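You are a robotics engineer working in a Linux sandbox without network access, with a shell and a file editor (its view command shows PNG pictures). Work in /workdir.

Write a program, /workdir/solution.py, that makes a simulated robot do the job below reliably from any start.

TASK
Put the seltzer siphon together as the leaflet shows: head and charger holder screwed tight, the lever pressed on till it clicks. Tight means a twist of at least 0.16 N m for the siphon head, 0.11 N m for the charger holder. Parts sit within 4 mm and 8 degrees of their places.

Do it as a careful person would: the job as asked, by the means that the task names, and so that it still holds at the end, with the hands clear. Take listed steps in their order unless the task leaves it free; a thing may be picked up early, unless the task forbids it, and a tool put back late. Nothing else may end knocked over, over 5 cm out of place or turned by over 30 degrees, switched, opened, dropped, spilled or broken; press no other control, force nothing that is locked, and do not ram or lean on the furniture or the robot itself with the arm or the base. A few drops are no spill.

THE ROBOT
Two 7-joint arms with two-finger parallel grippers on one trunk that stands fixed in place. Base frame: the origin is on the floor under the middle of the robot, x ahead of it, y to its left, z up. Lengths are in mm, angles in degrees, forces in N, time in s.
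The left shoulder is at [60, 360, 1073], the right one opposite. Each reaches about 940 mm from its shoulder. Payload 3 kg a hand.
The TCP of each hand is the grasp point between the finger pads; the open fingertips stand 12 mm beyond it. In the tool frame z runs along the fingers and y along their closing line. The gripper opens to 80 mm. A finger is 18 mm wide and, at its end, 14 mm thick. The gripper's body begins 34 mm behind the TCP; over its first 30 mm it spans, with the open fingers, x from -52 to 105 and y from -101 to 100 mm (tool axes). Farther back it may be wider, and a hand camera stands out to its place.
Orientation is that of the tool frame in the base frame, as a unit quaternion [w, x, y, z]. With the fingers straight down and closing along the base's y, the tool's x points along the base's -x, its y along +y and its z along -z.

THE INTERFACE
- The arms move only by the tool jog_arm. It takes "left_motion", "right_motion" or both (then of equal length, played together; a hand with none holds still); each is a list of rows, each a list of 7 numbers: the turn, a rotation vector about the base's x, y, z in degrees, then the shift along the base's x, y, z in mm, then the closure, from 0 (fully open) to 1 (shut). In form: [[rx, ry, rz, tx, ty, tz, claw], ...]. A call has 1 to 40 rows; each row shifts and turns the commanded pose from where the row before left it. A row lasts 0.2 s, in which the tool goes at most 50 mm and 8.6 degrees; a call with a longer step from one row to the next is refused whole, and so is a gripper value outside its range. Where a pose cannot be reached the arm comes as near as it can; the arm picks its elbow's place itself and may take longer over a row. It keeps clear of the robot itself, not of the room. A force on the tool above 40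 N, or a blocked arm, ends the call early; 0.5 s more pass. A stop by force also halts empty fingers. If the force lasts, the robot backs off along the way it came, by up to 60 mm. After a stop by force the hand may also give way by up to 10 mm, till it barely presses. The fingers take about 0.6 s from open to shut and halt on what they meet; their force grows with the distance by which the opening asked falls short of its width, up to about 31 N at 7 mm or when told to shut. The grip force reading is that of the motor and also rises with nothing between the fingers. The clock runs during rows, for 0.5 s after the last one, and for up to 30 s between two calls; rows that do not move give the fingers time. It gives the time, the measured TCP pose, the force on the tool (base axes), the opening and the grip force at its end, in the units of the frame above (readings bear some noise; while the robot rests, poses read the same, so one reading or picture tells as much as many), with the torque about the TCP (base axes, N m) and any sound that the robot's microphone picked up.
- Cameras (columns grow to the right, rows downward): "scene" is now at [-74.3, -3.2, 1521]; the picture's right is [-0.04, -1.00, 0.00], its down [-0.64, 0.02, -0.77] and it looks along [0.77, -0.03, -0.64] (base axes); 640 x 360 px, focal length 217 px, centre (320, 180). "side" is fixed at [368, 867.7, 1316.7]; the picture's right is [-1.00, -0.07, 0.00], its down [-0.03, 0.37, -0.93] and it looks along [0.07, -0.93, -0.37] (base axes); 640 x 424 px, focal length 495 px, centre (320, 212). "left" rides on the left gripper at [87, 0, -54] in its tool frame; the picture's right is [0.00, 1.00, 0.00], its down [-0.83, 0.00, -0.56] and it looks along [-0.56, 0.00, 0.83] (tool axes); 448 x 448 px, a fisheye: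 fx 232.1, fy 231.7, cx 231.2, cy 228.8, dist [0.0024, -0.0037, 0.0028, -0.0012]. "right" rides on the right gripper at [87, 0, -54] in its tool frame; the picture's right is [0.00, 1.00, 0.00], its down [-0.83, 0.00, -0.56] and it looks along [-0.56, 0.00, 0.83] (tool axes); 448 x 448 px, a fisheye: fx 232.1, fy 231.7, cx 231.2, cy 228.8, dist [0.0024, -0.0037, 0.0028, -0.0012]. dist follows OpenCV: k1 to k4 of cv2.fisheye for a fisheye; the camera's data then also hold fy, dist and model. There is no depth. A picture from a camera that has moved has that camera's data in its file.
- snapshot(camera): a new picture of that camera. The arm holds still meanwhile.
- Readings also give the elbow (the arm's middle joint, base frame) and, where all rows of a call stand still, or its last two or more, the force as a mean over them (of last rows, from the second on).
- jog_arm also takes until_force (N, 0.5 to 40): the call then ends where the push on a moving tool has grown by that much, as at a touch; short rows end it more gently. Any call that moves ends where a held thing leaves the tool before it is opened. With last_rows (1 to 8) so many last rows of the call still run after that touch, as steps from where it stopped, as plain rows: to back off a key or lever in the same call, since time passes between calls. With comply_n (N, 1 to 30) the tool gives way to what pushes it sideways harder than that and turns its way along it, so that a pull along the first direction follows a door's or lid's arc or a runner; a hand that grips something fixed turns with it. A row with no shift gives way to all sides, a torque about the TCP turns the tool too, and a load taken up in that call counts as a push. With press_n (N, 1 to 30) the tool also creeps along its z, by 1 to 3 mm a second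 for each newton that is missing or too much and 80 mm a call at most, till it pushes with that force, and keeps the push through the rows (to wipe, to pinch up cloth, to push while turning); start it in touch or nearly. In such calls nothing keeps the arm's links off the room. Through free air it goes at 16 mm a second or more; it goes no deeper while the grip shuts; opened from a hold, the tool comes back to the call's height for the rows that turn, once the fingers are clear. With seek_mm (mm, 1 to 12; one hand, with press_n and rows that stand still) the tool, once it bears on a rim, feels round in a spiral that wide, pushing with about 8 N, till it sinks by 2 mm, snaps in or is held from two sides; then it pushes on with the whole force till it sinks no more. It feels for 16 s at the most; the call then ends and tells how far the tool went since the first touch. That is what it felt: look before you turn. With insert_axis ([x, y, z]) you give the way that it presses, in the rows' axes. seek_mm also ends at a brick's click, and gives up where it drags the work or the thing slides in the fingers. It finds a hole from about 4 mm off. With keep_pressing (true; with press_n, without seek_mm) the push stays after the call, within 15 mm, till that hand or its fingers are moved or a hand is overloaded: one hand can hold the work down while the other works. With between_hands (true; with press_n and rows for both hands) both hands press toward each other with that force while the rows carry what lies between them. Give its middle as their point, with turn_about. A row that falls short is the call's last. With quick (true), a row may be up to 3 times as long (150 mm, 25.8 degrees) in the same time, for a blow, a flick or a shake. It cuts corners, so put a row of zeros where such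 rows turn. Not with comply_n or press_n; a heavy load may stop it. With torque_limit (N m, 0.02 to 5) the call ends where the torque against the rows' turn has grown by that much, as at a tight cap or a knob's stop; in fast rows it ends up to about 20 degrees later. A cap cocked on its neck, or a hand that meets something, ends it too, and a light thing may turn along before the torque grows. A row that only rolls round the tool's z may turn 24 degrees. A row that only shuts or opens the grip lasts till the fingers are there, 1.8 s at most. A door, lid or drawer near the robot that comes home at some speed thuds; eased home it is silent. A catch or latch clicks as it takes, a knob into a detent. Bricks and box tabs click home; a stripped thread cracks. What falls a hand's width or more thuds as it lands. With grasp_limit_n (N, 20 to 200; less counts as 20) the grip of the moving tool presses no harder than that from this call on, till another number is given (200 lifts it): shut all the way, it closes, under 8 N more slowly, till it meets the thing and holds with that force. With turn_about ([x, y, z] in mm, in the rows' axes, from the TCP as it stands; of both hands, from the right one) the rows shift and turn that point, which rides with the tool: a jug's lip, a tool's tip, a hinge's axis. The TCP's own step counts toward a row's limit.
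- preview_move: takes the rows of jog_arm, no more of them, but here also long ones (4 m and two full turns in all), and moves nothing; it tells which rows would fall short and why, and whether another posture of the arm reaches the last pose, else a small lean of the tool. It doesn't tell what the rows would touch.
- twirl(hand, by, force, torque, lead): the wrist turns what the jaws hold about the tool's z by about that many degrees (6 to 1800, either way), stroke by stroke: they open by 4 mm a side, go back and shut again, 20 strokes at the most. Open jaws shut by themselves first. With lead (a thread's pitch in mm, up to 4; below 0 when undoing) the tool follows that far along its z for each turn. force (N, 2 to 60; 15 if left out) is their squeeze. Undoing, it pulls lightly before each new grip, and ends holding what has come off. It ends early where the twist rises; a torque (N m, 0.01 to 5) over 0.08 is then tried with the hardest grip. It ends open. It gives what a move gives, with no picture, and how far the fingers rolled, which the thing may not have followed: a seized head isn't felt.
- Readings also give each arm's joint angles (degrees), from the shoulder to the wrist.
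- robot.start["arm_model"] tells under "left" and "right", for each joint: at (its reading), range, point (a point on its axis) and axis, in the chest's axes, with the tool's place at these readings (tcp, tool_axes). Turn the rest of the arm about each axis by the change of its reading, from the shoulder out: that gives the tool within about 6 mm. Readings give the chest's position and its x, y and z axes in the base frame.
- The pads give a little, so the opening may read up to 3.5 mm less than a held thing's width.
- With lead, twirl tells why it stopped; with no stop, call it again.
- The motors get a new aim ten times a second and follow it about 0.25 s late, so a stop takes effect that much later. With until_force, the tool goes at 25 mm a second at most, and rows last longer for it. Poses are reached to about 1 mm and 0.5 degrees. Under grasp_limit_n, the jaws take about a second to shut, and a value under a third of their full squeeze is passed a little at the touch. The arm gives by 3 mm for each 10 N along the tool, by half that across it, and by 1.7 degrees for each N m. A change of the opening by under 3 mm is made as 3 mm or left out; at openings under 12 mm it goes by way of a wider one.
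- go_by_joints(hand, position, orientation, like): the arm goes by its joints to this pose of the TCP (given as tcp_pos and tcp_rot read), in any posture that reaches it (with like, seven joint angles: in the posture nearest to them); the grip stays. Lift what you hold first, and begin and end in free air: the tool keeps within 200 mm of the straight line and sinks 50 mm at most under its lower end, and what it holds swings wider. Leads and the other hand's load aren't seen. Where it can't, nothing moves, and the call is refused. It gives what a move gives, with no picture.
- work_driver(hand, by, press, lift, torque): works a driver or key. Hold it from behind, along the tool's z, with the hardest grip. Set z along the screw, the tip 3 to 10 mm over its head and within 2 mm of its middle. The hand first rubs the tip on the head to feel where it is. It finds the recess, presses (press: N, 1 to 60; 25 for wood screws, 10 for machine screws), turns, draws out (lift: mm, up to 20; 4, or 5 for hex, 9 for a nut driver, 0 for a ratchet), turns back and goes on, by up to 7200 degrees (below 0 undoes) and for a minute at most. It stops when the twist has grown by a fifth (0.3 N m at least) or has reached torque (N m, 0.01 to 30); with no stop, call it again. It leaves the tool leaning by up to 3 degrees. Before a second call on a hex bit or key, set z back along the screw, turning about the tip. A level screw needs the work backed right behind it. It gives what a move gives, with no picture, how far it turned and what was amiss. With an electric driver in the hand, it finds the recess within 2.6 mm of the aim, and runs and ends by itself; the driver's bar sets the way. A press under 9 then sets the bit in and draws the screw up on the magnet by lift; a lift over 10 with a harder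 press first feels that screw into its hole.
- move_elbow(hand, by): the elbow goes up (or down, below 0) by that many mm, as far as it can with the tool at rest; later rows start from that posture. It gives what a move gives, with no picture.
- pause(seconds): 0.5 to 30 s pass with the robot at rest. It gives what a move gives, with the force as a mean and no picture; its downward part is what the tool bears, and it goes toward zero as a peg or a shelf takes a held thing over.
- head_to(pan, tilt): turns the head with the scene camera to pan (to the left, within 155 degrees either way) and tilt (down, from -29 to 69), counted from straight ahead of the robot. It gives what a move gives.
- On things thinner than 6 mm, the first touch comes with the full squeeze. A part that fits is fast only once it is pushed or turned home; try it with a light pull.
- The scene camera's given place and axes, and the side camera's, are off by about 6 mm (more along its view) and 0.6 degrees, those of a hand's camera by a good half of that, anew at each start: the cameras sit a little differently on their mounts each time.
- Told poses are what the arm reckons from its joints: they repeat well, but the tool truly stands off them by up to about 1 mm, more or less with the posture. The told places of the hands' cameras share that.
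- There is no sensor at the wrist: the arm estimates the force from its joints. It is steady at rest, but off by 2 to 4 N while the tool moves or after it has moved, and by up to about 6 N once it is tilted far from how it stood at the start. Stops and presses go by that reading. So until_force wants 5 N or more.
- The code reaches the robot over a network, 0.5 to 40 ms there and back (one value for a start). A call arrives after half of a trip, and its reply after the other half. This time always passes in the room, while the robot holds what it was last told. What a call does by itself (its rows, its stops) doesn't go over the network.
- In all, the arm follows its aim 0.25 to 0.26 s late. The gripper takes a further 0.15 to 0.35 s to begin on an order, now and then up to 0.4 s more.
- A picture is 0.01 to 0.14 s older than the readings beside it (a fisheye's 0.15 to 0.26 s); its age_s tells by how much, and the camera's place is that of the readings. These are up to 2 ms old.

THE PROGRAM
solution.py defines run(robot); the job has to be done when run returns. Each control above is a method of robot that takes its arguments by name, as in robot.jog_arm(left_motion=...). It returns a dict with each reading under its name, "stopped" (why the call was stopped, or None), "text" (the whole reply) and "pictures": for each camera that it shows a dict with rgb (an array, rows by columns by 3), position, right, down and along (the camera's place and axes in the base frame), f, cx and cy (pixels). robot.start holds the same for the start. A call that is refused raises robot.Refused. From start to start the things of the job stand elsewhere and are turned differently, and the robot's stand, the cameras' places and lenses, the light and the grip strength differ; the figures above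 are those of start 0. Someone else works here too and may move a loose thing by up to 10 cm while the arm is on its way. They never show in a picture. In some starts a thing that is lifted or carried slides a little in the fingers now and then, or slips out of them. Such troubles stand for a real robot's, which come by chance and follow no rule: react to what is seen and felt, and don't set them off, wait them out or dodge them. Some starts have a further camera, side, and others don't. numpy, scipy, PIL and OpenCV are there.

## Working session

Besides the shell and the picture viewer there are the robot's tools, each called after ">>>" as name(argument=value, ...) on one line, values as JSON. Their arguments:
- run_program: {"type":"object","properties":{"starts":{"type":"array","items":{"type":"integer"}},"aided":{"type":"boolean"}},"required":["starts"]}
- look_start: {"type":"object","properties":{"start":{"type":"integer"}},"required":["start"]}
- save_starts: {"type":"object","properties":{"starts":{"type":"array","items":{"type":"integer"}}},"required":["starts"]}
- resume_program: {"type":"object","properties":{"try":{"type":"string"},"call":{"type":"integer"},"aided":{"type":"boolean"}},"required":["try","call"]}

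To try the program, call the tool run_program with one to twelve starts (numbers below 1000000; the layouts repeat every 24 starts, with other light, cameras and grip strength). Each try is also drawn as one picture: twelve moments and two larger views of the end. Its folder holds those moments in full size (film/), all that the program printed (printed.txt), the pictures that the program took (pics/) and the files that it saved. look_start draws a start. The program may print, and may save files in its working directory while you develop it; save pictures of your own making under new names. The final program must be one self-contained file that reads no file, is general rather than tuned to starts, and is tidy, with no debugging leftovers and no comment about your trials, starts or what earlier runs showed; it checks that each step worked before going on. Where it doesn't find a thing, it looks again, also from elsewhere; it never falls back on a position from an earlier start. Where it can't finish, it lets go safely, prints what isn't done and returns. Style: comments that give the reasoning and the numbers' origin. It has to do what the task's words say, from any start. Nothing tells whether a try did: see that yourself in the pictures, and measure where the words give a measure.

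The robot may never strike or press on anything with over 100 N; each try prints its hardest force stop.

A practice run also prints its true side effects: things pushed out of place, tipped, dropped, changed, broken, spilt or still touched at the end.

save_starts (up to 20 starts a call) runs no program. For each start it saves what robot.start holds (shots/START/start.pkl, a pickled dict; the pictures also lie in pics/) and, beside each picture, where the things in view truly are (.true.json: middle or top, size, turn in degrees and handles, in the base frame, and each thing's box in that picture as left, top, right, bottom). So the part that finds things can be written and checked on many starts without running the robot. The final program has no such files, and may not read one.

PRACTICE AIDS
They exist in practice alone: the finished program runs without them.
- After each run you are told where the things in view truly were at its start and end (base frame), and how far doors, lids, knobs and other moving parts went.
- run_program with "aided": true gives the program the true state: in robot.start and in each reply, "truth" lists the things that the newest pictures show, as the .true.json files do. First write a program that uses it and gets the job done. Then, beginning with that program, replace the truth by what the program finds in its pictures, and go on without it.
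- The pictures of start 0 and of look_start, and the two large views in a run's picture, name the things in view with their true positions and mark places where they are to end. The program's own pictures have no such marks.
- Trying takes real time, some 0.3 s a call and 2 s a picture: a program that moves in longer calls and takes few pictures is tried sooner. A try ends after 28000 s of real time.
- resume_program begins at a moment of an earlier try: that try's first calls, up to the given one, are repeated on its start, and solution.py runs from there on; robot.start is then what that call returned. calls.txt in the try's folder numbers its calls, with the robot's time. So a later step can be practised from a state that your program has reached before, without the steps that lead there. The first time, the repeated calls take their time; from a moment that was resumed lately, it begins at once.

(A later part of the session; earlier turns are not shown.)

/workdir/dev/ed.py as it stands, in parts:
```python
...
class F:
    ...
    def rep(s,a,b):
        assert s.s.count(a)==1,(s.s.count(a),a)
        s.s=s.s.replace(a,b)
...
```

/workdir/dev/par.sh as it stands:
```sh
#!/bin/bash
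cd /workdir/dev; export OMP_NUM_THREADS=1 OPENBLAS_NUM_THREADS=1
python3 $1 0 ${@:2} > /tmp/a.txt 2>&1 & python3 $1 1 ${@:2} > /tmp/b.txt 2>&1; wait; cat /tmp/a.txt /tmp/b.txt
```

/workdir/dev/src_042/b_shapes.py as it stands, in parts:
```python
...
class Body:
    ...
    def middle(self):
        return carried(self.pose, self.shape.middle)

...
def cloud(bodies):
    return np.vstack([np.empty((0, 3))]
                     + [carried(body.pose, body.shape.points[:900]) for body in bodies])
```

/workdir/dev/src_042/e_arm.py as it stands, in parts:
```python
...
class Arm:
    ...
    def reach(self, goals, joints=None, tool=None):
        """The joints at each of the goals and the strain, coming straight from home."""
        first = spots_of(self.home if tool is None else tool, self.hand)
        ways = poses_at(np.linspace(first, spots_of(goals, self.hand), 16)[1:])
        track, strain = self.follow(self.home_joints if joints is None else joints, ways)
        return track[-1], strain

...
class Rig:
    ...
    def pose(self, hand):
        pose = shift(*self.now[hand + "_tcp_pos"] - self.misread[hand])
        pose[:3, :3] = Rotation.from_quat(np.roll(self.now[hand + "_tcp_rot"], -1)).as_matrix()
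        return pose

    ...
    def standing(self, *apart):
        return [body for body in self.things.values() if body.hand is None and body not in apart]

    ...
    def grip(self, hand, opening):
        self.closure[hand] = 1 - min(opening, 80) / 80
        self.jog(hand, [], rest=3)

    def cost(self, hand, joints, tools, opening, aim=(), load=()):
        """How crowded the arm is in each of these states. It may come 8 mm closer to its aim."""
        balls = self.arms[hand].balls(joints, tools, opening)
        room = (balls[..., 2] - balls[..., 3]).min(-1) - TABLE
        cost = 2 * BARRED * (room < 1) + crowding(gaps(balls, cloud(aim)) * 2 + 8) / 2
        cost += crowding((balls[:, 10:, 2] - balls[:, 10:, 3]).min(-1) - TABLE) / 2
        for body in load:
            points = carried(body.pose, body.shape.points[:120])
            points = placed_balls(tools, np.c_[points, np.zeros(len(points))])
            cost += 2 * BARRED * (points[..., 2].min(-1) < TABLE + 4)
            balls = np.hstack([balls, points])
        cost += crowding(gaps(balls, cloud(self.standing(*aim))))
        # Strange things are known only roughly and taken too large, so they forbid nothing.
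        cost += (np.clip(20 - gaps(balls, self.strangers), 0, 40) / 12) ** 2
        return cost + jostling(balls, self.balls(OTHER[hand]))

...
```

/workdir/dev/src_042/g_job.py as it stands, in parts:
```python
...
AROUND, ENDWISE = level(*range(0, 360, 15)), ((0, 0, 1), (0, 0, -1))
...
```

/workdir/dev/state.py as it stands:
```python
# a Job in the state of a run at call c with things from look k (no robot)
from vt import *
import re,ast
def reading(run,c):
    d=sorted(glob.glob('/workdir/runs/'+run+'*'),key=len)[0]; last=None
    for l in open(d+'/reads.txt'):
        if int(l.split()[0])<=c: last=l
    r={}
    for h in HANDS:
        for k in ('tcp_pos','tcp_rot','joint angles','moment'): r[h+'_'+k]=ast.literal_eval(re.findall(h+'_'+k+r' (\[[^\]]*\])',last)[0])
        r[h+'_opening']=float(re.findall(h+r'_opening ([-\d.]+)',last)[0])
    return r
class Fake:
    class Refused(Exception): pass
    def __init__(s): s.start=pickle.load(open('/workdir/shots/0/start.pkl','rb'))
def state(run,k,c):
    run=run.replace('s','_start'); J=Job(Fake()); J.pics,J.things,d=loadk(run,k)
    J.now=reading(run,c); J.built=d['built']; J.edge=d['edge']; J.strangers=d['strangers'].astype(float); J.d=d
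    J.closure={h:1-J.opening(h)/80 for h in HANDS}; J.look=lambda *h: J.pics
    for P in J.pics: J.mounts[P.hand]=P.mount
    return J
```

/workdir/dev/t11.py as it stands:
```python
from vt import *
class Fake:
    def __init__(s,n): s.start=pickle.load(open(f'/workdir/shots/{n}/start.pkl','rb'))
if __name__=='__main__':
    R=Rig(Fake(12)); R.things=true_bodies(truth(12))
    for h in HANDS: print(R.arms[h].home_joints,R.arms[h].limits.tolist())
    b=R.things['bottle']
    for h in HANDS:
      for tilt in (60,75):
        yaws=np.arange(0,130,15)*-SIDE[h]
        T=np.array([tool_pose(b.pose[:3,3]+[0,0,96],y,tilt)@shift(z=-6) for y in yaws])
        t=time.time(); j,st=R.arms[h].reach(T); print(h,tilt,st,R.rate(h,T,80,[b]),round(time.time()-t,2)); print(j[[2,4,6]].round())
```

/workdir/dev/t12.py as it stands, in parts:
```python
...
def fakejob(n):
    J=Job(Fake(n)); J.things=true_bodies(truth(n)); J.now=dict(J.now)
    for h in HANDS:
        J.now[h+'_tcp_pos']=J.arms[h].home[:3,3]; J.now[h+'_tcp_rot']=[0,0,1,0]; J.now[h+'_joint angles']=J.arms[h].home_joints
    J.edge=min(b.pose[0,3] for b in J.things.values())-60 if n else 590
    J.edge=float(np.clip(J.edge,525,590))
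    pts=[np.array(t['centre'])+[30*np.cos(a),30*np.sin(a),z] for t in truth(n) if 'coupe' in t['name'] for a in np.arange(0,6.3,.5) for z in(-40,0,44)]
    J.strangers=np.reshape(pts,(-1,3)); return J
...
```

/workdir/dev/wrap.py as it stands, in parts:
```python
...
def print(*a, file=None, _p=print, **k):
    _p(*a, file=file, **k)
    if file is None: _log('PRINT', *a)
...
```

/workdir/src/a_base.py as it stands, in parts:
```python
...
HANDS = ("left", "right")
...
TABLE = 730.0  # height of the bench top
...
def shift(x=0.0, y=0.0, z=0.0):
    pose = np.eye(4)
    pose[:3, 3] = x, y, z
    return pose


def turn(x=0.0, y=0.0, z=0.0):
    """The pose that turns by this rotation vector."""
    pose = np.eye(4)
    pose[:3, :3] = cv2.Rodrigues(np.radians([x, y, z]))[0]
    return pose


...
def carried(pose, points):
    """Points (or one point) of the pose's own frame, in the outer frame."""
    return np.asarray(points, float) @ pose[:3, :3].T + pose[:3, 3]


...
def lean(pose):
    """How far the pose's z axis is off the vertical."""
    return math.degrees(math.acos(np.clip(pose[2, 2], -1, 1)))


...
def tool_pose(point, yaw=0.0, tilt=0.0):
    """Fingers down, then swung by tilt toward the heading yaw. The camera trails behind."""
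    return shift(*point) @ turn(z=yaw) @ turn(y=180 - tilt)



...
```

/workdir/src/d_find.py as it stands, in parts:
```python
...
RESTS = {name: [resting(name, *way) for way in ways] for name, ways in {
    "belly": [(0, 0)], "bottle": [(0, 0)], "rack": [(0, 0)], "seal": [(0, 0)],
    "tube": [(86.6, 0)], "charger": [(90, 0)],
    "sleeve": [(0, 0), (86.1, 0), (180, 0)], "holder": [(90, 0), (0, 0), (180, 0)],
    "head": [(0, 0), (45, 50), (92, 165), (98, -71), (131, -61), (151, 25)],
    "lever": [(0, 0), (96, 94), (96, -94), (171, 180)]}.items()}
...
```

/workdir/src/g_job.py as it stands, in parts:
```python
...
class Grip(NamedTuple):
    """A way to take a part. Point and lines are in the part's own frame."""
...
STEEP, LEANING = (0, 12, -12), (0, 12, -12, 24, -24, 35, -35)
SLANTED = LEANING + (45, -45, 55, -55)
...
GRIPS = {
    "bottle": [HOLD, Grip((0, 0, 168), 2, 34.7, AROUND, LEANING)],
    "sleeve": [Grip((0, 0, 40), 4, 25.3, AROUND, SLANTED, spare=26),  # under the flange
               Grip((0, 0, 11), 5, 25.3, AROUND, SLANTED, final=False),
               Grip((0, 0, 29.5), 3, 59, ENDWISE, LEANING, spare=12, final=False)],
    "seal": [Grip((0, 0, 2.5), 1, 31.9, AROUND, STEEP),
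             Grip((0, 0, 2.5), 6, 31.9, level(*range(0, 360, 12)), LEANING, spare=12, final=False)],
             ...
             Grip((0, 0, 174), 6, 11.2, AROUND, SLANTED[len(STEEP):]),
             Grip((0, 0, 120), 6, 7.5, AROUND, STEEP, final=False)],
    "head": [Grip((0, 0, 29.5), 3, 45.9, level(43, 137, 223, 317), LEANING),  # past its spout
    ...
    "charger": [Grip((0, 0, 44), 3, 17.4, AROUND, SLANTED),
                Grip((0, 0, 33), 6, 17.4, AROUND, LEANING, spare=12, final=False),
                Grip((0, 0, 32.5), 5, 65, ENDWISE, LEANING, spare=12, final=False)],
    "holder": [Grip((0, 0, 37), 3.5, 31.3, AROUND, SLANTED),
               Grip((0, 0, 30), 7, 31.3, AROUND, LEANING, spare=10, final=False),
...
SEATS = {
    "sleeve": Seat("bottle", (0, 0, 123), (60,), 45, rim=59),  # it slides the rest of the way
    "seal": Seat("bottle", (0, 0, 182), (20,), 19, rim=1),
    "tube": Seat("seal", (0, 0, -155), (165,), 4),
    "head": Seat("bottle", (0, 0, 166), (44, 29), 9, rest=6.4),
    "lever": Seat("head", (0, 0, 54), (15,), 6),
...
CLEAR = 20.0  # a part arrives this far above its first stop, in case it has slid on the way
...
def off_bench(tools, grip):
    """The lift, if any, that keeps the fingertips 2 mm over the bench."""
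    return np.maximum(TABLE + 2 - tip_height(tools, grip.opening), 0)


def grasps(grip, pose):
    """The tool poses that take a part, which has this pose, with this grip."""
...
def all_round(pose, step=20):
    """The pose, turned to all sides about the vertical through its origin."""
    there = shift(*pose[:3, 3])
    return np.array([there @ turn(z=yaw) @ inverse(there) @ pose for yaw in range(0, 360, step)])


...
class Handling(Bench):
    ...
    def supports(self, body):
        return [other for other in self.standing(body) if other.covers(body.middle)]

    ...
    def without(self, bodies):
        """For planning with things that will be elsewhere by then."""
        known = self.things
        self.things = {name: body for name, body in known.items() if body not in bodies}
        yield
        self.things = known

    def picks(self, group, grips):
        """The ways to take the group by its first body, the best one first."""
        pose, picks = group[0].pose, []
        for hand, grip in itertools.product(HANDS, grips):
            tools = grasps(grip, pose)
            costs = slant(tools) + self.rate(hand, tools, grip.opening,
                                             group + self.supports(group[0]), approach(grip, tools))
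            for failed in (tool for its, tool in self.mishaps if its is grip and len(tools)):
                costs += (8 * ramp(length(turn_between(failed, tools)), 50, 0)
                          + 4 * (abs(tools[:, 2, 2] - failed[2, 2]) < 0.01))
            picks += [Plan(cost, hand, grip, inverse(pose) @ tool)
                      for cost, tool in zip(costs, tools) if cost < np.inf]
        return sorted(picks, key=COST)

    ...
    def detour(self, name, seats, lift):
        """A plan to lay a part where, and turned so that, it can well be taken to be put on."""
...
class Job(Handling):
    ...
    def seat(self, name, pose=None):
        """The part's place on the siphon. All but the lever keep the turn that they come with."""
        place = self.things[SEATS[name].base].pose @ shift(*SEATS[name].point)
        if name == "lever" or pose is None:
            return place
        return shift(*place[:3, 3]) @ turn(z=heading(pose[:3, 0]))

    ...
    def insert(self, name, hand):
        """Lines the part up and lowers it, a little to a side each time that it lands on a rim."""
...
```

>>> run_program(starts=[0,3,5,7,9,12,16,20], aided=true)

```text
start 0: the program ran to its end; ended at 606 s after 227 calls; force stops 0; side effects: ss sleeve on the floor; picture: runs/043_start0/film.png
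truly, at the start (base frame, mm): siphon body middle [806.0, -127.0, 819.0], turned 88.0 degrees; neck sleeve middle [830.0, 164.0, 779.0], turned -88.0 degrees; red seal middle [718.0, -38.0, 752.0], turned -102.0 degrees; riser tube middle [831.0, 109.0, 825.0], turned -88.0 degrees; soda charger middle [701.0, 162.0, 762.0], turned -98.0 degrees; siphon head middle [845.0, -272.0, 762.0], turned 6.0 degrees; siphon lever middle [708.0, -306.0, 738.0], turned -167.0 degrees; charger holder middle [841.0, -32.0, 746.0], turned 176.0 degrees; gold-rimmed coupe middle [785.0, 305.0, 774.0], turned -90.0 degrees; gold-rimmed coupe middle [685.0, 400.0, 774.0], turned -90.0 degrees
truly, at the end (base frame, mm): siphon body middle [645.0, 100.0, 819.0], turned 134.0 degrees; neck sleeve middle [346.0, 51.0, 15.0], turned 148.0 degrees; red seal middle [719.0, -38.0, 752.0], turned -102.0 degrees; riser tube middle [831.0, 109.0, 825.0], turned -88.0 degrees; soda charger middle [701.0, 162.0, 762.0], turned -98.0 degrees; siphon head middle [845.0, -272.0, 762.0], turned 6.0 degrees; siphon lever middle [708.0, -306.0, 738.0], turned -167.0 degrees; charger holder middle [841.0, -32.0, 746.0], turned 176.0 degrees; gold-rimmed coupe middle [685.0, 400.0, 774.0], turned -90.0 degrees; gold-rimmed coupe middle [685.0, 495.0, 774.0], turned -90.0 degrees; gold-rimmed coupe middle [785.0, 400.0, 774.0], turned -90.0 degrees; gold-rimmed coupe middle [785.0, 305.0, 774.0], turned -90.0 degrees; gold-rimmed coupe middle [785.0, 495.0, 774.0], turned -90.0 degrees
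sleeve: the part has slipped out of the fingers
sleeve: the sleeve isn't where it was
sleeve: the sleeve isn't where it was
sleeve: the sleeve isn't where it was
sleeve: the sleeve isn't where it was
sleeve: the sleeve isn't where it was
sleeve: the sleeve isn't where it was
sleeve: the sleeve isn't where it was
Not done: put the sleeve in; lay the seal on; push the riser tube in; set the head on; screw the head tight; press the lever on; put the charger in; set the holder on; screw the holder tight; see that all sits in its place

start 3: the program ran to its end; ended at 866 s after 440 calls; force stops 0; side effects: none; picture: runs/043_start3/film.png
truly, at the start (base frame, mm): siphon body middle [609.0, 140.0, 819.0], turned 47.0 degrees; neck sleeve middle [815.0, 179.0, 779.0], turned -112.0 degrees; red seal middle [632.0, -2.0, 752.0], turned -83.0 degrees; riser tube middle [796.0, 127.0, 825.0], turned -112.0 degrees; soda charger middle [880.0, -133.0, 762.0], turned 17.0 degrees; siphon head middle [718.0, -53.0, 762.0], turned 93.0 degrees; siphon lever middle [752.0, -198.0, 738.0], turned 179.0 degrees; charger holder middle [747.0, -333.0, 746.0], turned -111.0 degrees; gold-rimmed coupe middle [635.0, 450.0, 774.0], turned -90.0 degrees; gold-rimmed coupe middle [735.0, 355.0, 774.0], turned -90.0 degrees; drying peg middle [632.0, -2.0, 743.0], turned -83.0 degrees; gold-rimmed coupe middle [735.0, 450.0, 774.0], turned -90.0 degrees; gold-rimmed coupe middle [635.0, 545.0, 774.0], turned -90.0 degrees
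truly, at the end (base frame, mm): siphon body middle [612.0, 139.0, 819.0], turned 47.0 degrees; neck sleeve middle [613.0, 138.0, 882.0], turned -108.0 degrees; riser tube middle [613.0, 137.0, 846.0], turned -111.0 degrees; soda charger middle [574.0, 131.0, 950.0], turned -110.0 degrees; siphon head middle [595.0, 155.0, 928.0], turned 100.0 degrees; siphon lever middle [616.0, 118.0, 959.0], turned 100.0 degrees; charger holder middle [573.0, 131.0, 962.0], turned -40.0 degrees; gold-rimmed coupe middle [635.0, 450.0, 774.0], turned -90.0 degrees; gold-rimmed coupe middle [635.0, 545.0, 774.0], turned -90.0 degrees; gold-rimmed coupe middle [735.0, 355.0, 774.0], turned -90.0 degrees; gold-rimmed coupe middle [735.0, 450.0, 774.0], turned -90.0 degrees; gold-rimmed coupe middle [735.0, 545.0, 774.0], turned -90.0 degrees; dark shelf ring middle [660.0, -600.0, 747.0], turned -90.0 degrees; shelf rest middle [660.0, -600.0, 736.0], turned -90.0 degrees
seal: the part has slipped out of the fingers
lever: the part has slipped out of the fingers
charger: the part has slipped out of the fingers
The siphon is put together.

start 5: the program ran to its end; ended at 1126 s after 535 calls; force stops 0; side effects: none; picture: runs/043_start5/film.png
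truly, at the start (base frame, mm): siphon body middle [765.0, -4.0, 819.0], turned -49.0 degrees; neck sleeve middle [766.0, 212.0, 779.0], turned -67.0 degrees; red seal middle [662.0, 47.0, 752.0], turned -117.0 degrees; riser tube middle [788.0, 162.0, 825.0], turned -67.0 degrees; soda charger middle [823.0, -91.0, 762.0], turned -166.0 degrees; siphon head middle [651.0, -91.0, 762.0], turned -178.0 degrees; siphon lever middle [687.0, 147.0, 738.0], turned -61.0 degrees; charger holder middle [765.0, -147.0, 746.0], turned -75.0 degrees; drying peg middle [662.0, 47.0, 743.0], turned -117.0 degrees; gold-rimmed coupe middle [735.0, 405.0, 774.0], turned -90.0 degrees; gold-rimmed coupe middle [635.0, 500.0, 774.0], turned -90.0 degrees; drying block middle [788.0, 162.0, 750.0], turned -67.0 degrees
truly, at the end (base frame, mm): siphon body middle [595.0, -14.0, 819.0], turned -48.0 degrees; neck sleeve middle [594.0, -15.0, 882.0], turned 155.0 degrees; red seal middle [594.0, -16.0, 914.0], turned -88.0 degrees; riser tube middle [595.0, -15.0, 846.0], turned -3.0 degrees; siphon head middle [591.0, -37.0, 928.0], turned -136.0 degrees; siphon lever middle [610.0, 1.0, 959.0], turned -135.0 degrees; charger holder middle [622.0, -43.0, 962.0], turned -57.0 degrees; gold-rimmed coupe middle [635.0, 500.0, 774.0], turned -90.0 degrees; gold-rimmed coupe middle [735.0, 405.0, 774.0], turned -90.0 degrees; gold-rimmed coupe middle [635.0, 595.0, 774.0], turned -90.0 degrees; gold-rimmed coupe middle [735.0, 500.0, 774.0], turned -90.0 degrees; dark shelf ring middle [660.0, -550.0, 747.0], turned -90.0 degrees; shelf rest middle [660.0, -550.0, 736.0], turned -90.0 degrees; gold-rimmed coupe middle [735.0, 595.0, 774.0], turned -90.0 degrees
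sleeve: the part has slipped out of the fingers
head: the part has slipped out of the fingers
lever: the part has slipped out of the fingers
The siphon is put together.

start 7: the program ran to its end; ended at 1381 s after 638 calls; force stops 0; side effects: none; picture: runs/043_start7/film.png
truly, at the start (base frame, mm): siphon body middle [720.0, -72.0, 819.0], turned -124.0 degrees; neck sleeve middle [799.0, 183.0, 779.0], turned -53.0 degrees; red seal middle [644.0, 92.0, 752.0], turned -108.0 degrees; riser tube middle [833.0, 139.0, 825.0], turned -53.0 degrees; soda charger middle [620.0, 12.0, 762.0], turned -113.0 degrees; siphon head middle [736.0, -220.0, 762.0], turned -149.0 degrees; siphon lever middle [726.0, -395.0, 738.0], turned 42.0 degrees; charger holder middle [852.0, -247.0, 746.0], turned 51.0 degrees; gold-rimmed coupe middle [735.0, 355.0, 774.0], turned -90.0 degrees; drying peg middle [644.0, 92.0, 743.0], turned -108.0 degrees; gold-rimmed coupe middle [635.0, 450.0, 774.0], turned -90.0 degrees; gold-rimmed coupe middle [735.0, 450.0, 774.0], turned -90.0 degrees; drying block middle [832.0, 139.0, 750.0], turned -53.0 degrees; gold-rimmed coupe middle [835.0, 450.0, 774.0], turned -90.0 degrees; gold-rimmed coupe middle [635.0, 545.0, 774.0], turned -90.0 degrees; gold-rimmed coupe middle [735.0, 545.0, 774.0], turned -90.0 degrees
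truly, at the end (base frame, mm): siphon body middle [718.0, 3.0, 819.0], turned -80.0 degrees; neck sleeve middle [718.0, 2.0, 882.0], turned 70.0 degrees; red seal middle [716.0, 3.0, 914.0], turned -106.0 degrees; riser tube middle [717.0, 2.0, 846.0], turned 70.0 degrees; soda charger middle [735.0, -33.0, 950.0], turned -153.0 degrees; siphon head middle [707.0, -18.0, 928.0], turned -154.0 degrees; siphon lever middle [737.0, 13.0, 959.0], turned -153.0 degrees; charger holder middle [735.0, -32.0, 962.0], turned 56.0 degrees; gold-rimmed coupe middle [635.0, 450.0, 774.0], turned -90.0 degrees; gold-rimmed coupe middle [635.0, 545.0, 774.0], turned -90.0 degrees; gold-rimmed coupe middle [735.0, 355.0, 774.0], turned -90.0 degrees; gold-rimmed coupe middle [735.0, 450.0, 774.0], turned -90.0 degrees; gold-rimmed coupe middle [735.0, 545.0, 774.0], turned -90.0 degrees; dark shelf ring middle [660.0, -600.0, 747.0], turned -90.0 degrees; shelf rest middle [660.0, -600.0, 736.0], turned -90.0 degrees
sleeve: the part has slipped out of the fingers
tube: the part has slipped out of the fingers
tube: the tube doesn't sit in its place
lever: the part has slipped out of the fingers
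lever: the lever isn't where it was
holder: the holder isn't where it was
The siphon is put together.

start 9: the program ran to its end; ended at 632 s after 242 calls; force stops 0; side effects: none; picture: runs/043_start9/film.png
truly, at the start (base frame, mm): siphon body middle [613.0, 20.0, 819.0], turned 87.0 degrees; neck sleeve middle [884.0, 193.0, 779.0], turned -100.0 degrees; red seal middle [685.0, 71.0, 752.0], turned -87.0 degrees; riser tube middle [875.0, 139.0, 825.0], turned -100.0 degrees; soda charger middle [735.0, -68.0, 762.0], turned -179.0 degrees; siphon head middle [765.0, -149.0, 762.0], turned 96.0 degrees; siphon lever middle [681.0, -40.0, 738.0], turned 75.0 degrees; charger holder middle [646.0, -170.0, 746.0], turned -37.0 degrees; drying peg middle [685.0, 71.0, 743.0], turned -87.0 degrees; gold-rimmed coupe middle [735.0, 355.0, 774.0], turned -90.0 degrees; gold-rimmed coupe middle [635.0, 450.0, 774.0], turned -90.0 degrees; gold-rimmed coupe middle [735.0, 450.0, 774.0], turned -90.0 degrees
truly, at the end (base frame, mm): siphon body middle [598.0, 158.0, 819.0], turned 86.0 degrees; neck sleeve middle [598.0, 158.0, 882.0], turned -94.0 degrees; red seal middle [645.0, 79.0, 747.0], turned 175.0 degrees; riser tube middle [874.0, 139.0, 825.0], turned -100.0 degrees; soda charger middle [735.0, -68.0, 762.0], turned -179.0 degrees; siphon head middle [765.0, -149.0, 762.0], turned 96.0 degrees; siphon lever middle [681.0, -40.0, 738.0], turned 75.0 degrees; charger holder middle [646.0, -170.0, 746.0], turned -37.0 degrees; gold-rimmed coupe middle [635.0, 450.0, 774.0], turned -90.0 degrees; gold-rimmed coupe middle [635.0, 545.0, 774.0], turned -90.0 degrees; gold-rimmed coupe middle [735.0, 355.0, 774.0], turned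 -90.0 degrees; gold-rimmed coupe middle [735.0, 450.0, 774.0], turned -90.0 degrees; gold-rimmed coupe middle [735.0, 545.0, 774.0], turned -90.0 degrees; dark shelf ring middle [660.0, -600.0, 747.0], turned -90.0 degrees; shelf rest middle [660.0, -600.0, 736.0], turned -90.0 degrees
seal: the part has slipped out of the fingers
seal: the right hand didn't arrive: stopped in row 6 (right hand): the held thing left the tool; the commanded pose is now the measured one
seal: no hand can put the seal on
seal: no hand can put the seal on
seal: no hand can put the seal on
seal: no hand can put the seal on
seal: no hand can put the seal on
seal: no hand can put the seal on
Not done: lay the seal on; push the riser tube in; set the head on; screw the head tight; press the lever on; put the charger in; set the holder on; screw the holder tight; see that all sits in its place

start 12: the program ran to its end; ended at 1111 s after 545 calls; force stops 0; side effects: none; picture: runs/043_start12/film.png
truly, at the start (base frame, mm): siphon body middle [633.0, -67.0, 819.0], turned 149.0 degrees; neck sleeve middle [844.0, 221.0, 779.0], turned -69.0 degrees; red seal middle [765.0, 150.0, 752.0], turned -111.0 degrees; riser tube middle [864.0, 170.0, 825.0], turned -69.0 degrees; soda charger middle [612.0, 60.0, 762.0], turned 4.0 degrees; siphon head middle [747.0, -119.0, 762.0], turned -6.0 degrees; siphon lever middle [649.0, -197.0, 738.0], turned -134.0 degrees; charger holder middle [794.0, -255.0, 746.0], turned 88.0 degrees; drying peg middle [765.0, 150.0, 743.0], turned -111.0 degrees; gold-rimmed coupe middle [735.0, 455.0, 774.0], turned -90.0 degrees; dark shelf ring middle [660.0, -500.0, 747.0], turned -90.0 degrees
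truly, at the end (base frame, mm): siphon body middle [633.0, -66.0, 819.0], turned 144.0 degrees; neck sleeve middle [632.0, -67.0, 882.0], turned -66.0 degrees; red seal middle [631.0, -67.0, 914.0], turned -124.0 degrees; riser tube middle [632.0, -67.0, 846.0], turned -85.0 degrees; soda charger middle [635.0, -26.0, 950.0], turned -63.0 degrees; siphon head middle [653.0, -54.0, 928.0], turned -3.0 degrees; siphon lever middle [612.0, -65.0, 959.0], turned -4.0 degrees; charger holder middle [635.0, -27.0, 962.0], turned 112.0 degrees; gold-rimmed coupe middle [635.0, 550.0, 774.0], turned -90.0 degrees; dark shelf ring middle [660.0, -500.0, 747.0], turned -90.0 degrees; gold-rimmed coupe middle [735.0, 455.0, 774.0], turned -90.0 degrees; shelf rest middle [660.0, -500.0, 736.0], turned -90.0 degrees; gold-rimmed coupe middle [735.0, 550.0, 774.0], turned -90.0 degrees; gold-rimmed coupe middle [635.0, 645.0, 774.0], turned -90.0 degrees
lever: the part has slipped out of the fingers
charger: the part has slipped out of the fingers
charger: the charger isn't where it was
holder: the part has slipped out of the fingers
The siphon is put together.

start 16: the program ran to its end; ended at 696 s after 290 calls; force stops 0; side effects: none; picture: runs/043_start16/film.png
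truly, at the start (base frame, mm): siphon body middle [781.0, -70.0, 819.0], turned 165.0 degrees; neck sleeve middle [796.0, 212.0, 779.0], turned -79.0 degrees; red seal middle [678.0, 146.0, 752.0], turned -96.0 degrees; riser tube middle [807.0, 158.0, 825.0], turned -79.0 degrees; soda charger middle [581.0, 73.0, 762.0], turned -16.0 degrees; siphon head middle [660.0, -35.0, 762.0], turned 110.0 degrees; siphon lever middle [648.0, -269.0, 738.0], turned -58.0 degrees; charger holder middle [875.0, -104.0, 746.0], turned -174.0 degrees; drying peg middle [678.0, 146.0, 743.0], turned -96.0 degrees; gold-rimmed coupe middle [735.0, 405.0, 774.0], turned -90.0 degrees
truly, at the end (base frame, mm): siphon body middle [692.0, 63.0, 819.0], turned -151.0 degrees; neck sleeve middle [692.0, 63.0, 882.0], turned -89.0 degrees; red seal middle [695.0, 62.0, 914.0], turned 58.0 degrees; riser tube middle [835.0, -26.0, 739.0], turned -1.0 degrees; soda charger middle [581.0, 73.0, 762.0], turned -16.0 degrees; siphon head middle [660.0, -35.0, 762.0], turned 110.0 degrees; siphon lever middle [648.0, -269.0, 738.0], turned -58.0 degrees; charger holder middle [874.0, -83.0, 746.0], turned 95.0 degrees; gold-rimmed coupe middle [635.0, 500.0, 774.0], turned -90.0 degrees; gold-rimmed coupe middle [735.0, 405.0, 774.0], turned -90.0 degrees; gold-rimmed coupe middle [635.0, 595.0, 774.0], turned -90.0 degrees; gold-rimmed coupe middle [735.0, 500.0, 774.0], turned -90.0 degrees; dark shelf ring middle [660.0, -550.0, 747.0], turned -90.0 degrees; shelf rest middle [660.0, -550.0, 736.0], turned -90.0 degrees; gold-rimmed coupe middle [735.0, 595.0, 774.0], turned -90.0 degrees
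seal: the part has slipped out of the fingers
tube: the part has slipped out of the fingers
tube: no hand can put the tube on
tube: no hand can put the tube on
tube: no hand can put the tube on
tube: no hand can put the tube on
tube: no hand can put the tube on
tube: no hand can put the tube on
tube: no hand can put the tube on
Not done: push the riser tube in; set the head on; screw the head tight; press the lever on; put the charger in; set the holder on; screw the holder tight; see that all sits in its place

start 20: the program ran to its end; ended at 1114 s after 551 calls; force stops 0; side effects: none; picture: runs/043_start20/film.png
truly, at the start (base frame, mm): siphon body middle [655.0, 142.0, 819.0], turned 11.0 degrees; neck sleeve middle [811.0, 208.0, 779.0], turned -89.0 degrees; red seal middle [652.0, -35.0, 752.0], turned -119.0 degrees; riser tube middle [812.0, 153.0, 825.0], turned -89.0 degrees; soda charger middle [737.0, -158.0, 762.0], turned -101.0 degrees; siphon head middle [808.0, -130.0, 762.0], turned 91.0 degrees; siphon lever middle [746.0, -367.0, 738.0], turned -90.0 degrees; charger holder middle [840.0, -378.0, 746.0], turned -142.0 degrees; gold-rimmed coupe middle [735.0, 355.0, 774.0], turned -90.0 degrees; gold-rimmed coupe middle [635.0, 450.0, 774.0], turned -90.0 degrees; drying block middle [812.0, 153.0, 750.0], turned -89.0 degrees; drying peg middle [652.0, -35.0, 743.0], turned -119.0 degrees; gold-rimmed coupe middle [735.0, 450.0, 774.0], turned -90.0 degrees
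truly, at the end (base frame, mm): siphon body middle [600.0, -100.0, 819.0], turned 12.0 degrees; neck sleeve middle [600.0, -100.0, 882.0], turned -73.0 degrees; red seal middle [600.0, -100.0, 914.0], turned -107.0 degrees; riser tube middle [600.0, -100.0, 846.0], turned -147.0 degrees; soda charger middle [588.0, -62.0, 951.0], turned -70.0 degrees; siphon head middle [614.0, -81.0, 928.0], turned 16.0 degrees; siphon lever middle [579.0, -106.0, 959.0], turned 17.0 degrees; charger holder middle [589.0, -62.0, 962.0], turned 96.0 degrees; gold-rimmed coupe middle [635.0, 450.0, 774.0], turned -90.0 degrees; gold-rimmed coupe middle [635.0, 545.0, 774.0], turned -90.0 degrees; gold-rimmed coupe middle [735.0, 355.0, 774.0], turned -90.0 degrees; gold-rimmed coupe middle [735.0, 450.0, 774.0], turned -90.0 degrees; gold-rimmed coupe middle [735.0, 545.0, 774.0], turned -90.0 degrees; dark shelf ring middle [660.0, -600.0, 747.0], turned -90.0 degrees; shelf rest middle [660.0, -600.0, 736.0], turned -90.0 degrees
head: the part has slipped out of the fingers
lever: the part has slipped out of the fingers
charger: the part has slipped out of the fingers
charger: the charger isn't where it was
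The siphon is put together.
```

```bash
cd /workdir/dev; for s in 3 5 7 12 20; do grep -h -o "confirm k[0-9]* . lever err.*" ../runs/043_start$s/log.txt | sed "s/^/$s /"; done; grep -n "survey\|DROP\|PRINT" ../runs/043_start9/log.txt | grep -o "^[0-9]*:c[0-9]* t[0-9]* [a-zA-Z]* k*[0-9]*\|seal err[^;]*\|peg@[^;]*" | head -24 | tr '\n' ' '; echo;  grep -n "survey\|DROP\|PRINT" ../runs/043_start16/log.txt | grep -o "^[0-9]*:c[0-9]* t[0-9]* [a-zA-Z]* k*[0-9]*\|tube err[^;]*" | head -18| tr '\n' ' '; echo; grep -n "survey" ../runs/043_start0/log.txt | grep -o "^[0-9]*:c[0-9]* t[0-9]* [a-zA-Z]* k*[0-9]*\|sleeve[ @][^;]*" | head -8| tr '\n' ' '; grep -B3 "isn't where\|doesn't sit" ../runs/043_start{7,12,20}/log.txt | grep -v survey | cut -c13-200
```

```text
3 confirm k46 r lever err[ 0.9 -1.5  0.5] dyaw 0.4 [0.94]
3 confirm k56 r lever err[ 0.8 -1.2  0.5] dyaw -0.3 [0.87]
5 confirm k65 l lever err[-0.5 -0.2  0.5] dyaw -0.2 [0.95]
5 confirm k75 l lever err[ 0.  -0.3  0.4] dyaw -0.0 lean 96.0/90 [0.7, 0.56, 0.57, 0.68, 0.59]
5 confirm k85 r lever err[-0.8 -1.5  0.5] dyaw -0.1 [0.88]
7 confirm k69 r lever err[ 0.5 -1.   0.5] dyaw 0.3 [0.93]
7 confirm k81 l lever err[ 3.8 17.7 -0.7] dyaw -14.6 lean 171.0/172 [0.03, 0.05, 0.02, 0.06, 0.06]
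7 confirm k90 l lever err[-1.1 -2.  -0.7] dyaw -4.6 lean 171.0/172 [0.55, 0.63, 0.53, 0.54, 0.53]
7 confirm k100 l lever err[ 0.7 -0.3  0.4] dyaw 0.7 lean 96.0/90 [0.84]
7 confirm k110 r lever err[ 0.6 -1.1  0.5] dyaw 0.0 [0.82]
12 confirm k36 r lever err[-0.6 -1.4  0.5] dyaw 0.2 [0.75]
12 confirm k46 r lever err[ 1.7 -1.5  0.4] dyaw -0.2 lean 96.0/90 [0.81]
12 confirm k48 r lever err[-0.5 -0.5  0.4] dyaw -0.0 lean 96.0/90 [0.85]
12 confirm k58 r lever err[ 0.4 -1.9  0.5] dyaw -0.3 [0.93]
20 confirm k47 r lever err[-0.   1.2  0.5] dyaw 0.1 [0.83]
20 confirm k57 r lever err[0.2 0.6 0.4] dyaw 1.1 lean 96.0/90 [0.89]
20 confirm k59 l lever err[-0.4 -0.1  0.4] dyaw -0.2 lean 96.0/90 [0.86]
20 confirm k69 l lever err[-0.  -0.4  0.5] dyaw 0.1 [0.85]
1:c23 t42 survey k8 seal err[0.1 1.1 0.5] peg@[685.5  71.6 730. ] 16:c72 t139 DROP  17:c74 t143 PRINT  18:c99 t191 survey k25 peg@[685.5  71.6 730. ] seal err[-0.2  0.5  0.5] 22:c108 t233 PRINT  23:c133 t280 survey k35 peg@[685.5  71.6 730. ] seal err[ 0.5  0.9 -1.3] lean 89.7/90 24:c133 t280 PRINT  25:c155 t351 survey k43 peg@[685.5  71.6 730. ] seal err[ 0.5  0.9 -1.3] lean 89.7/90 26:c155 t351 PRINT  27:c177 t422 survey k51 peg@[685.5  71.6 730. ] seal err[ 0.6  0.6 -1.3] lean 89.7/90 28:c177 t422 PRINT  29:c198 t490 survey k59 peg@[685.5  71.6 730. ] seal err[ 0.6  0.6 -1.3] lean 89.7/90 
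1:c24 t44 survey k8 tube err[ 0.   0.9 -0.2] 16:c72 t146 DROP  17:c74 t149 PRINT  18:c97 t197 survey k25 tube err[-0.2  0.3 -0.2] 28:c132 t264 DROP  29:c134 t267 PRINT  30:c159 t318 survey k40 tube err[0.2 2.2 0.4] lean 86.6/87 31:c159 t318 PRINT  32:c181 t389 survey k48 tube err[0.2 1.9 0.4] lean 86.6/87 33:c181 t389 PRINT  34:c202 t447 survey k56 tube err[0.6 1.8 0.4] lean 86.6/87 35:c202 t447 PRINT  36:c224 t508 survey k64 
1:c24 t44 survey k8 sleeve err[-0.2  0.5  0.5] 12:c74 t161 survey k20 sleeve err[552.8 468.7 744.5] lean 0.0/86 16:c99 t230 survey k29 sleeve err[553.5 469.7 744.5] lean 0.0/86 20:c124 t297 survey k38 sleeve err[554.7 470.8 744.5] lean 0.0/86 start7/log.txt-c195 t439  sank [np.float64(0.4)] at [ 644.3  -75.3  933.8 -126.9    0.2  -62.9] op 11.2
start7/log.txt-c200 t443  sight k47 bottle err[ 0.6 -2.  -0.2] |  [0.82]
start7/log.txt-c200 t443  inspect tube err[-0.6 -1.5  0.9] lean 0.7/0 False off [ 3.8 -0.8  1.1] turn 0.7 [0.8]
start7/log.txt:c200 t443 PRINT tube: the tube doesn't sit in its place

start7/log.txt-c364 t790  confirm k80 r bottle err[-0.3 -2.7 -0.2] [0.65]
start7/log.txt-c367 t808  confirm k81 l lever err[ 3.8 17.7 -0.7] dyaw -14.6 lean 171.0/172 [0.03, 0.05, 0.02, 0.06, 0.06]
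start7/log.txt-c367 t808 take lever left cost 59.8 at [ 671.4 -176.7  819.4 -188.3  -10.1   44.5] op 73.9 0.0
start7/log.txt:c367 t808 PRINT lever: the lever isn't where it was

start7/log.txt-c509 t1094  inspect charger err[ 0.9 -1.6  0.4] True off [-0.  -0.3 -1.4] turn 0.5 [0.89]
start7/log.txt-c513 t1115  confirm k122 r holder err[-26.5 -75.7  -0.4] lean 90.0/90 [0.0]
start7/log.txt-c513 t1115 take holder right cost 6.8 at [ 844.8 -244.1  819.5  -39.    -0.1  -12.1] op 69.1 0.1
start7/log.txt:c513 t1115 PRINT holder: the holder isn't where it was

start12/log.txt-c347 t702  sank [np.float64(-179.2)] at [609.2 120.9 743.7   0.   -0.1   0.3] op 16.4
start12/log.txt-c353 t715  confirm k75 l charger err[-14.4 -65.1  -0.2] lean 90.0/90 [0.0]
start12/log.txt-c353 t715 take charger left cost 5.7 at [610.8 120.8 821.1  -0.1   0.3  34.7] op 39.4 0.1
start12/log.txt:c353 t715 PRINT charger: the charger isn't where it was

start20/log.txt-c406 t815  sank [np.float64(-179.5)] at [597.7 118.6 743.7 -90.2  -0.    0.2] op 64.0
start20/log.txt-c412 t830  confirm k88 l charger err[-0.2 -9.4 -0.2] lean 90.0/90 [0.14]
start20/log.txt-c412 t830 take charger left cost 5.8 at [ 584.9  118.3  820.  -180.1   -0.2   35.2] op 39.0 0.0
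start20/log.txt:c412 t830 PRINT charger: the charger isn't where it was
```

```bash
cd /workdir/dev; cat > t47.py <<'E'
from state import *
for run,k,c,name in (('043s9',36,133,'seal'),('043s16',41,159,'tube')):
    J=state(run,k,c); b=J.things[name]
    print(run,b.pose[:3,3],b.pose[:3,2],{n:x.middle[:2].round() for n,x in J.things.items()})
    for g in GRIPS[name]:
        T=grasps(g,b.pose); P=J.picks([b],[g]); print(' ',g.point,g.depth,len(T),[(p.hand[0],round(float(p.cost),1),round(lean(b.pose@p.grasp))) for p in P[:6]])
    seats=all_round(J.seat(name)); t=time.time(); d=J.detour(name,seats,SEATS[name].stops[0]+CLEAR); print(' detour',d.cost,time.time()-t)
E
python3 t47.py; cat t29.py t41.py
```

```text
043s9 [645.74  82.35 745.73] [-0.09 -1.    0.01] {'bottle': array([598., 159.]), 'rack': array([875., 140.]), 'peg': array([685.,  72.]), 'tube': array([875., 139.]), 'sleeve': array([598., 159.]), 'head': array([ 766., -149.]), 'holder': array([ 647., -170.]), 'charger': array([735., -67.]), 'lever': array([682., -39.]), 'seal': array([646.,  80.])}
  (0, 0, 2.5) 1 6 []
  (0, 0, 2.5) 6 42 []
 detour inf 7.204107761383057
043s16 [837.85  64.8  734.12] [-0.03 -1.    0.06] {'bottle': array([693.,  64.]), 'rack': array([807., 159.]), 'peg': array([678., 146.]), 'sleeve': array([693.,  64.]), 'head': array([661., -34.]), 'holder': array([875., -83.]), 'charger': array([581.,  73.]), 'lever': array([ 649., -271.]), 'seal': array([696.,  63.]), 'tube': array([835., -24.])}
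  (0, 0, 171) 6 6 []
  (0, 0, 174) 6 16 []
  (0, 0, 120) 6 6 []
 detour inf 9.160433769226074
# offline planning for fallen parts
from t12 import *
rng=np.random.default_rng(1)
todo=[(name,n) for name in SEATS for n in range(len(RESTS[name])) if (not sys.argv[2:] or name in sys.argv[2:])]
for name,n in todo[int(sys.argv[1])::2]:
  rest=RESTS[name][n]; res=[]; t=time.time()
  for trial in range(3):
    J=fakejob([3,5,12][trial]); out=[]
    for p in SEATS:
        if p==name: break
        J.things[p].pose=J.seat(p); J.built.append(p)
    body=J.things[name]
    while True:
        body.pose=shift(rng.uniform(590,820),rng.uniform(-300,130))@turn(z=rng.uniform(0,360))@rest
        if cdist(cloud([body])[:200,:2],cloud(J.standing(body))[::3,:2]).min()>35: break
    l=SEATS[name].stops[0]+20; seats=all_round(J.seat(name),360 if name=='lever' else 20)
    for left in (3,2,1,0):
        p=J.plan(name,body.pose,FINAL_GRIPS[name],seats,l,J.siphon)
        if p.cost<12 or not left: break
        d=J.detour(name,seats,l)
        if d.cost+3>=p.cost: break
        out.append('%s g%d->%.0f'%(say(d,body.pose),GRIPS[name].index(d.grip),lean(d.place))); body.pose=d.place; J.rest_on_bench(name)
    out.append(say(p,body.pose)+('' if p.grip is None else ' g%d put/%s'%(GRIPS[name].index(p.grip),say(p,p.place).split('/')[1])))
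    res.append(', '.join(out))
  print(name,'%.0f'%lean(rest),'%ds'%(time.time()-t),' | '.join(res),flush=True)
# planning for the propped parts
from t38 import *
import t12
from state import Fake
todo=[('040_start139',26,'seal'),('040_start139',46,'seal'),('040_start140',22,'tube'),('041_start0',14,'seal'),('041_start1',14,'seal'),('041_start1',14,'tube'),('041_start2',12,'seal'),('041_start3',14,'tube'),('041_start6',14,'seal'),('041_start7',14,'seal'),('041_start11',14,'seal'),('041_start10',12,'seal')]
import os
for run,n,name in todo[int(sys.argv[1])::2]:
    pics,B,T,d=load(run,n); J=t12.fakejob(0); J.things=B; J.built=d['built']; J.calibrated=True; J.edge=d['edge']
    S=loadk(run,9)[2]['strangers'].astype(float); J.clutter=S[S[:,2]<760]; B.pop(name,0); t=time.time()
    f='/tmp/prop_%s_%d_%s.pkl'%(run,n,name)
    if not os.path.exists(f):
        for k in LANDMARKS+LOOSE: J.spot(k,pics,True)
        pickle.dump(({k:b.pose for k,b in B.items()},strangers(pics,J.standing(),J.edge)),open(f,'wb'))
    P,J.strangers=pickle.load(open(f,'rb')); B.clear(); B.update({k:Body(SHAPES[k],p) for k,p in P.items()})
    if run>'041':
        pts,c=J.spots('bottle',150); B['bottle'].pose=shift(*pts[c.argmin()])
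        for p in SEATS:
            if p==name: break
            B[p]=Body(SHAPES[p],J.seat(p)); J.built.append(p)
    body=B[name]; out=['lean %.0f:'%lean(body.pose)]; say=t12.say
    l=SEATS[name].stops[0]+20; seats=all_round(J.seat(name),20)
    for left in (3,2,1,0):
        p=J.plan(name,body.pose,FINAL_GRIPS[name],seats,l,J.siphon)
        if p.cost<12 or not left: break
        dd=J.detour(name,seats,l)
        if dd.cost+3>=p.cost: break
        out.append('(%.0f) %s g%d->%.0f'%(p.cost,say(dd,body.pose),GRIPS[name].index(dd.grip),lean(dd.place))); body.pose=dd.place; J.rest_on_bench(name)
    out.append(say(p,body.pose)+('' if p.grip is None else ' g%d put/%s'%(GRIPS[name].index(p.grip),say(p,p.place).split('/')[1])))
    print(run[2:],name,*out,'%ds'%(time.time()-t),flush=True)
```

```bash
cd /workdir/dev; cat > t48.py <<'E'
# why a fallen part can't be picked
from t12 import *
import collections
rng=np.random.default_rng(int(sys.argv[1]))
for name in [n for n in SEATS if not sys.argv[2:] or n in sys.argv[2:]][int(sys.argv[1])::2]:
  C=collections.Counter(); far=[]; t=time.time()
  for lay in range(24):
    J=fakejob(lay)
    for p in SEATS:
        if p==name: break
        J.things[p].pose=J.seat(p); J.built.append(p)
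    body=J.things[name]; a,b=body.middle,np.array([640,20,0])
    for trial in range(8):
        while True:
            f=rng.uniform(); p=a*f+b*(1-f)+rng.normal(size=3)*55; n=rng.integers(len(RESTS[name]))
            body.pose=shift(*p[:2])@turn(z=rng.uniform(0,360))@RESTS[name][n]
            O=J.standing(body)
            if p[0]>560 and cdist(cloud([body])[:300,:2],cloud(O)[:,:2]).min()>3 and not J.supports(body): break
        def can(without):
            with J.without(without): return bool(J.picks([body],GRIPS[name]))
        loose=[J.things[k] for k in SEATS if k!=name and k not in J.built]
        k='ok' if can([]) else 'bottle' if can(J.siphon) else 'neighbour' if any(can(J.siphon+[o]) for o in loose) else 'two' if can(J.siphon+loose) else 'rack/peg' if can(O) else 'far'
        C[k]+=1
        if k=='far': far.append((n,*p[:2].round().astype(int).tolist()))
  print(name,dict(C),far[:5],'%ds'%(time.time()-t),flush=True)
E
./par.sh t48.py | sed 's/np.int64//g'; grep -h "take seal" ../runs/0{3[4-9],4}*_start*/log.txt | awk '{ if ($0 ~ / 74[0-9]\.[0-9 ] /) print }' | cut -c1-140 | head -20; sed -n 19,22p ../runs/043_start9/log.txt | cut -c1-200
```

```text
sleeve {'ok': 182, 'bottle': 4, 'far': 3, 'neighbour': 1, 'rack/peg': 2} [((0), 960, 113), ((1), 914, 104), ((0), 903, 48)] 127s
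tube {'ok': 153, 'bottle': 18, 'rack/peg': 8, 'neighbour': 4, 'far': 9} [((0), 809, 66), ((0), 797, 27), ((0), 916, 105), ((0), 865, 115), ((0), 799, 29)] 41s
lever {'ok': 176, 'bottle': 13, 'neighbour': 2, 'rack/peg': 1} [] 32s
holder {'ok': 187, 'far': 1, 'bottle': 4} [((1), 919, 3)] 136s
seal {'ok': 182, 'bottle': 9, 'neighbour': 1} [] 129s
head {'ok': 189, 'bottle': 2, 'neighbour': 1} [] 47s
charger {'ok': 176, 'bottle': 16} [] 43s
c115 t228 take seal right cost 0.7 at [661.3 125.1 745.5 120.1  -0.1 -11.8] op 27.7 35.4
c146 t296 take seal right cost 3.7 at [657.8 129.6 744.5  -0.2   0.2   0. ] op 27.7 36.1
c178 t364 take seal left cost 8.3 at [659.5 129.1 746.  -90.6  -0.5  11.9] op 27.7 36.2
c209 t436 take seal right cost 13.5 at [659.8 128.7 743.6 134.8   0.3  -0.2] op 28.1 35.8
c241 t517 take seal left cost 16.6 at [ 660.4  129.   745.2 -195.3   -0.   -12. ] op 28.1 35.7
c273 t598 take seal right cost 20.0 at [657.5 129.8 743.3  -0.1  -0.    0.1] op 27.7 35.3
c10 t289 take seal right cost 0.7 at [660.1 127.8 745.8 120.1  -0.  -11.9] op 27.4 36.6
c102 t207 take seal left cost 0.5 at [735.  -41.2 745.2 -90.3  -0.3 -12.2] op 27.5 42.4
c134 t279 take seal left cost 2.9 at [783.3  41.  744.   29.    0.1   0.1] op 0.0 20.9
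c166 t356 take seal right cost 1.9 at [728.4  48.8 746.1 167.4   0.2  11.9] op 28.5 26.7
c199 t431 take seal right cost 1.1 at [701.2  27.2 745.4 128.2   0.1  11.6] op 29.2 26.1
c104 t216 take seal right cost 0.6 at [ 735.8 -223.7  744.3  -80.7    0.     0.2] op 27.8 45.0
c93 t198 take seal right cost 0.2 at [ 781.4 -150.4  743.8   69.9   -0.1    0.3] op 28.8 32.1
c106 t230 take seal right cost 1.7 at [642.9  51.6 745.8  52.7  -0.  -12.2] op 27.5 39.9
c101 t223  confirm k26 r seal err[ 0.5 -0.7  0.5] [0.94]
c106 t230 take seal right cost 1.7 at [642.9  51.6 745.8  52.7  -0.  -12.2] op 27.5 39.9
c108 t231    ! r stopped in row 6 (right hand): the held thing left the tool; the commanded pose is now the measured one thud F [1.3, -0.8, 0.3] 
c108 t233 PRINT seal: the right hand didn't arrive: stopped in row 6 (right hand): the held thing left the tool; the commanded pose is now the measured one
```

```bash
cd /workdir/dev; cat > /tmp/e.py <<'E'
import sys; sys.path.insert(0,'/workdir/dev')
from ed import F
with F('src/g_job.py') as f:
    f.rep('''LEANING, spare=12, final=False)],
    # By the stub''','''LEANING, spare=12, final=False),
             Grip((0, 0, 2.5), 6, 5, ENDWISE, SLANTED, final=False)],
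    # By the stub''')
    f.rep('''             Grip((0, 0, 120), 6, 7.5, AROUND, STEEP, final=False)],''','''             *(Grip((0, 0, z), 6, 7.5, AROUND, SLANTED, final=False) for z in (125, 90, 55))],''')
    f.rep('''keeps the fingertips 2 mm over the bench."""
    return np.maximum(TABLE + 2 -''','''keeps the fingertips a millimetre over the bench."""
    return np.maximum(TABLE + 1 -''')
    f.rep('''            for failed in (tool for''','''            depths = ((carried(pose, grip.point) - tools[:, :3, 3]) * tools[:, :3, 2]).sum(1)
            costs += 2 * np.maximum(depths - 10.5, 0)  # the pads' very ends hold badly
            for failed in (tool for''')
with F('src/e_arm.py') as f:
    f.rep('(room < 1) +','(room < 0.5) +')
E
python3 /tmp/e.py; python3 t47.py; ./par.sh t48.py tube seal | sed 's/np.int64//g'; ./par.sh t29.py tube seal
```

```text
043s9 [645.74  82.35 745.73] [-0.09 -1.    0.01] {'bottle': array([598., 159.]), 'rack': array([875., 140.]), 'peg': array([685.,  72.]), 'tube': array([875., 139.]), 'sleeve': array([598., 159.]), 'head': array([ 766., -149.]), 'holder': array([ 647., -170.]), 'charger': array([735., -67.]), 'lever': array([682., -39.]), 'seal': array([646.,  80.])}
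  (0, 0, 2.5) 1 6 []
  (0, 0, 2.5) 6 42 []
  (0, 0, 2.5) 6 22 [('r', 1.3, 168), ('r', 1.3, 168), ('l', 1.5, 156), ('l', 1.5, 156), ('l', 2.1, 168), ('l', 2.5, 145)]
 detour inf 7.783750057220459
043s16 [837.85  64.8  734.12] [-0.03 -1.    0.06] {'bottle': array([693.,  64.]), 'rack': array([807., 159.]), 'peg': array([678., 146.]), 'sleeve': array([693.,  64.]), 'head': array([661., -34.]), 'holder': array([875., -83.]), 'charger': array([581.,  73.]), 'lever': array([ 649., -271.]), 'seal': array([696.,  63.]), 'tube': array([835., -24.])}
  (0, 0, 171) 6 6 []
  (0, 0, 174) 6 16 []
  (0, 0, 125) 6 22 []
  (0, 0, 90) 6 22 []
  (0, 0, 55) 6 22 []
 detour inf 9.650727987289429
seal {'ok': 182, 'bottle': 10} [] 114s
tube {'ok': 174, 'far': 5, 'bottle': 7, 'neighbour': 1, 'rack/peg': 5} [((0), 932, -25), ((0), 873, 4), ((0), 969, 147), ((0), 910, 118), ((0), 858, 207)] 66s
seal 0 0s r1/0 g0 put/0 | r1/0 g0 put/0 | r1/0 g0 put/0
tube 87 6s r6/35 g1 put/52 | r7/24 g1 put/63 | INF
```

```bash
cd /workdir/dev; python3 - <<'E'
import sys; sys.path.insert(0,'/workdir/dev')
from ed import F
with F('src/d_find.py') as f:
    f.rep('''"rack": [(0, 0)], "seal": [(0, 0)],''','''"rack": [(0, 0)], "seal": [(0, 0), (90, 0)],''')
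E
cat > /tmp/t.py <<'E'
import sys; sys.path.insert(0,'/workdir/dev')
from state import *
J=state('043s16',41,159); b=J.things['tube']
for g in GRIPS['tube'][2:]:
    T=grasps(g,b.pose)
    for h in HANDS:
        j,s=J.arms[h].reach(T); j2,s2=J.arms[h].reach(shift(z=75)@T); ok=np.isfinite(s)
        print(g.point[2],h,[(round(180-lean(t)),round(float(a),1),round(float(a2),1),round(float(c))) for t,a,a2,c in zip(T[ok],s[ok],s2[ok],J.cost(h,j[ok],T[ok],g.opening,[b]) if ok.any() else [])])
# reach at the bench by lean straight outward
for tilt in (0,10,20,30,45):
    R=np.arange(700,1000,10); T=np.array([tool_pose((60+r*.91,-360+r*.415,745),24.5,tilt) for r in R]); print(tilt,R[np.isfinite(J.arms['right'].reach(T)[1])].max())
E
python3 /tmp/t.py
```

```text
125 left []
125 right []
90 left []
90 right []
55 left []
55 right []
0 790
10 820
20 850
30 870
45 880
```

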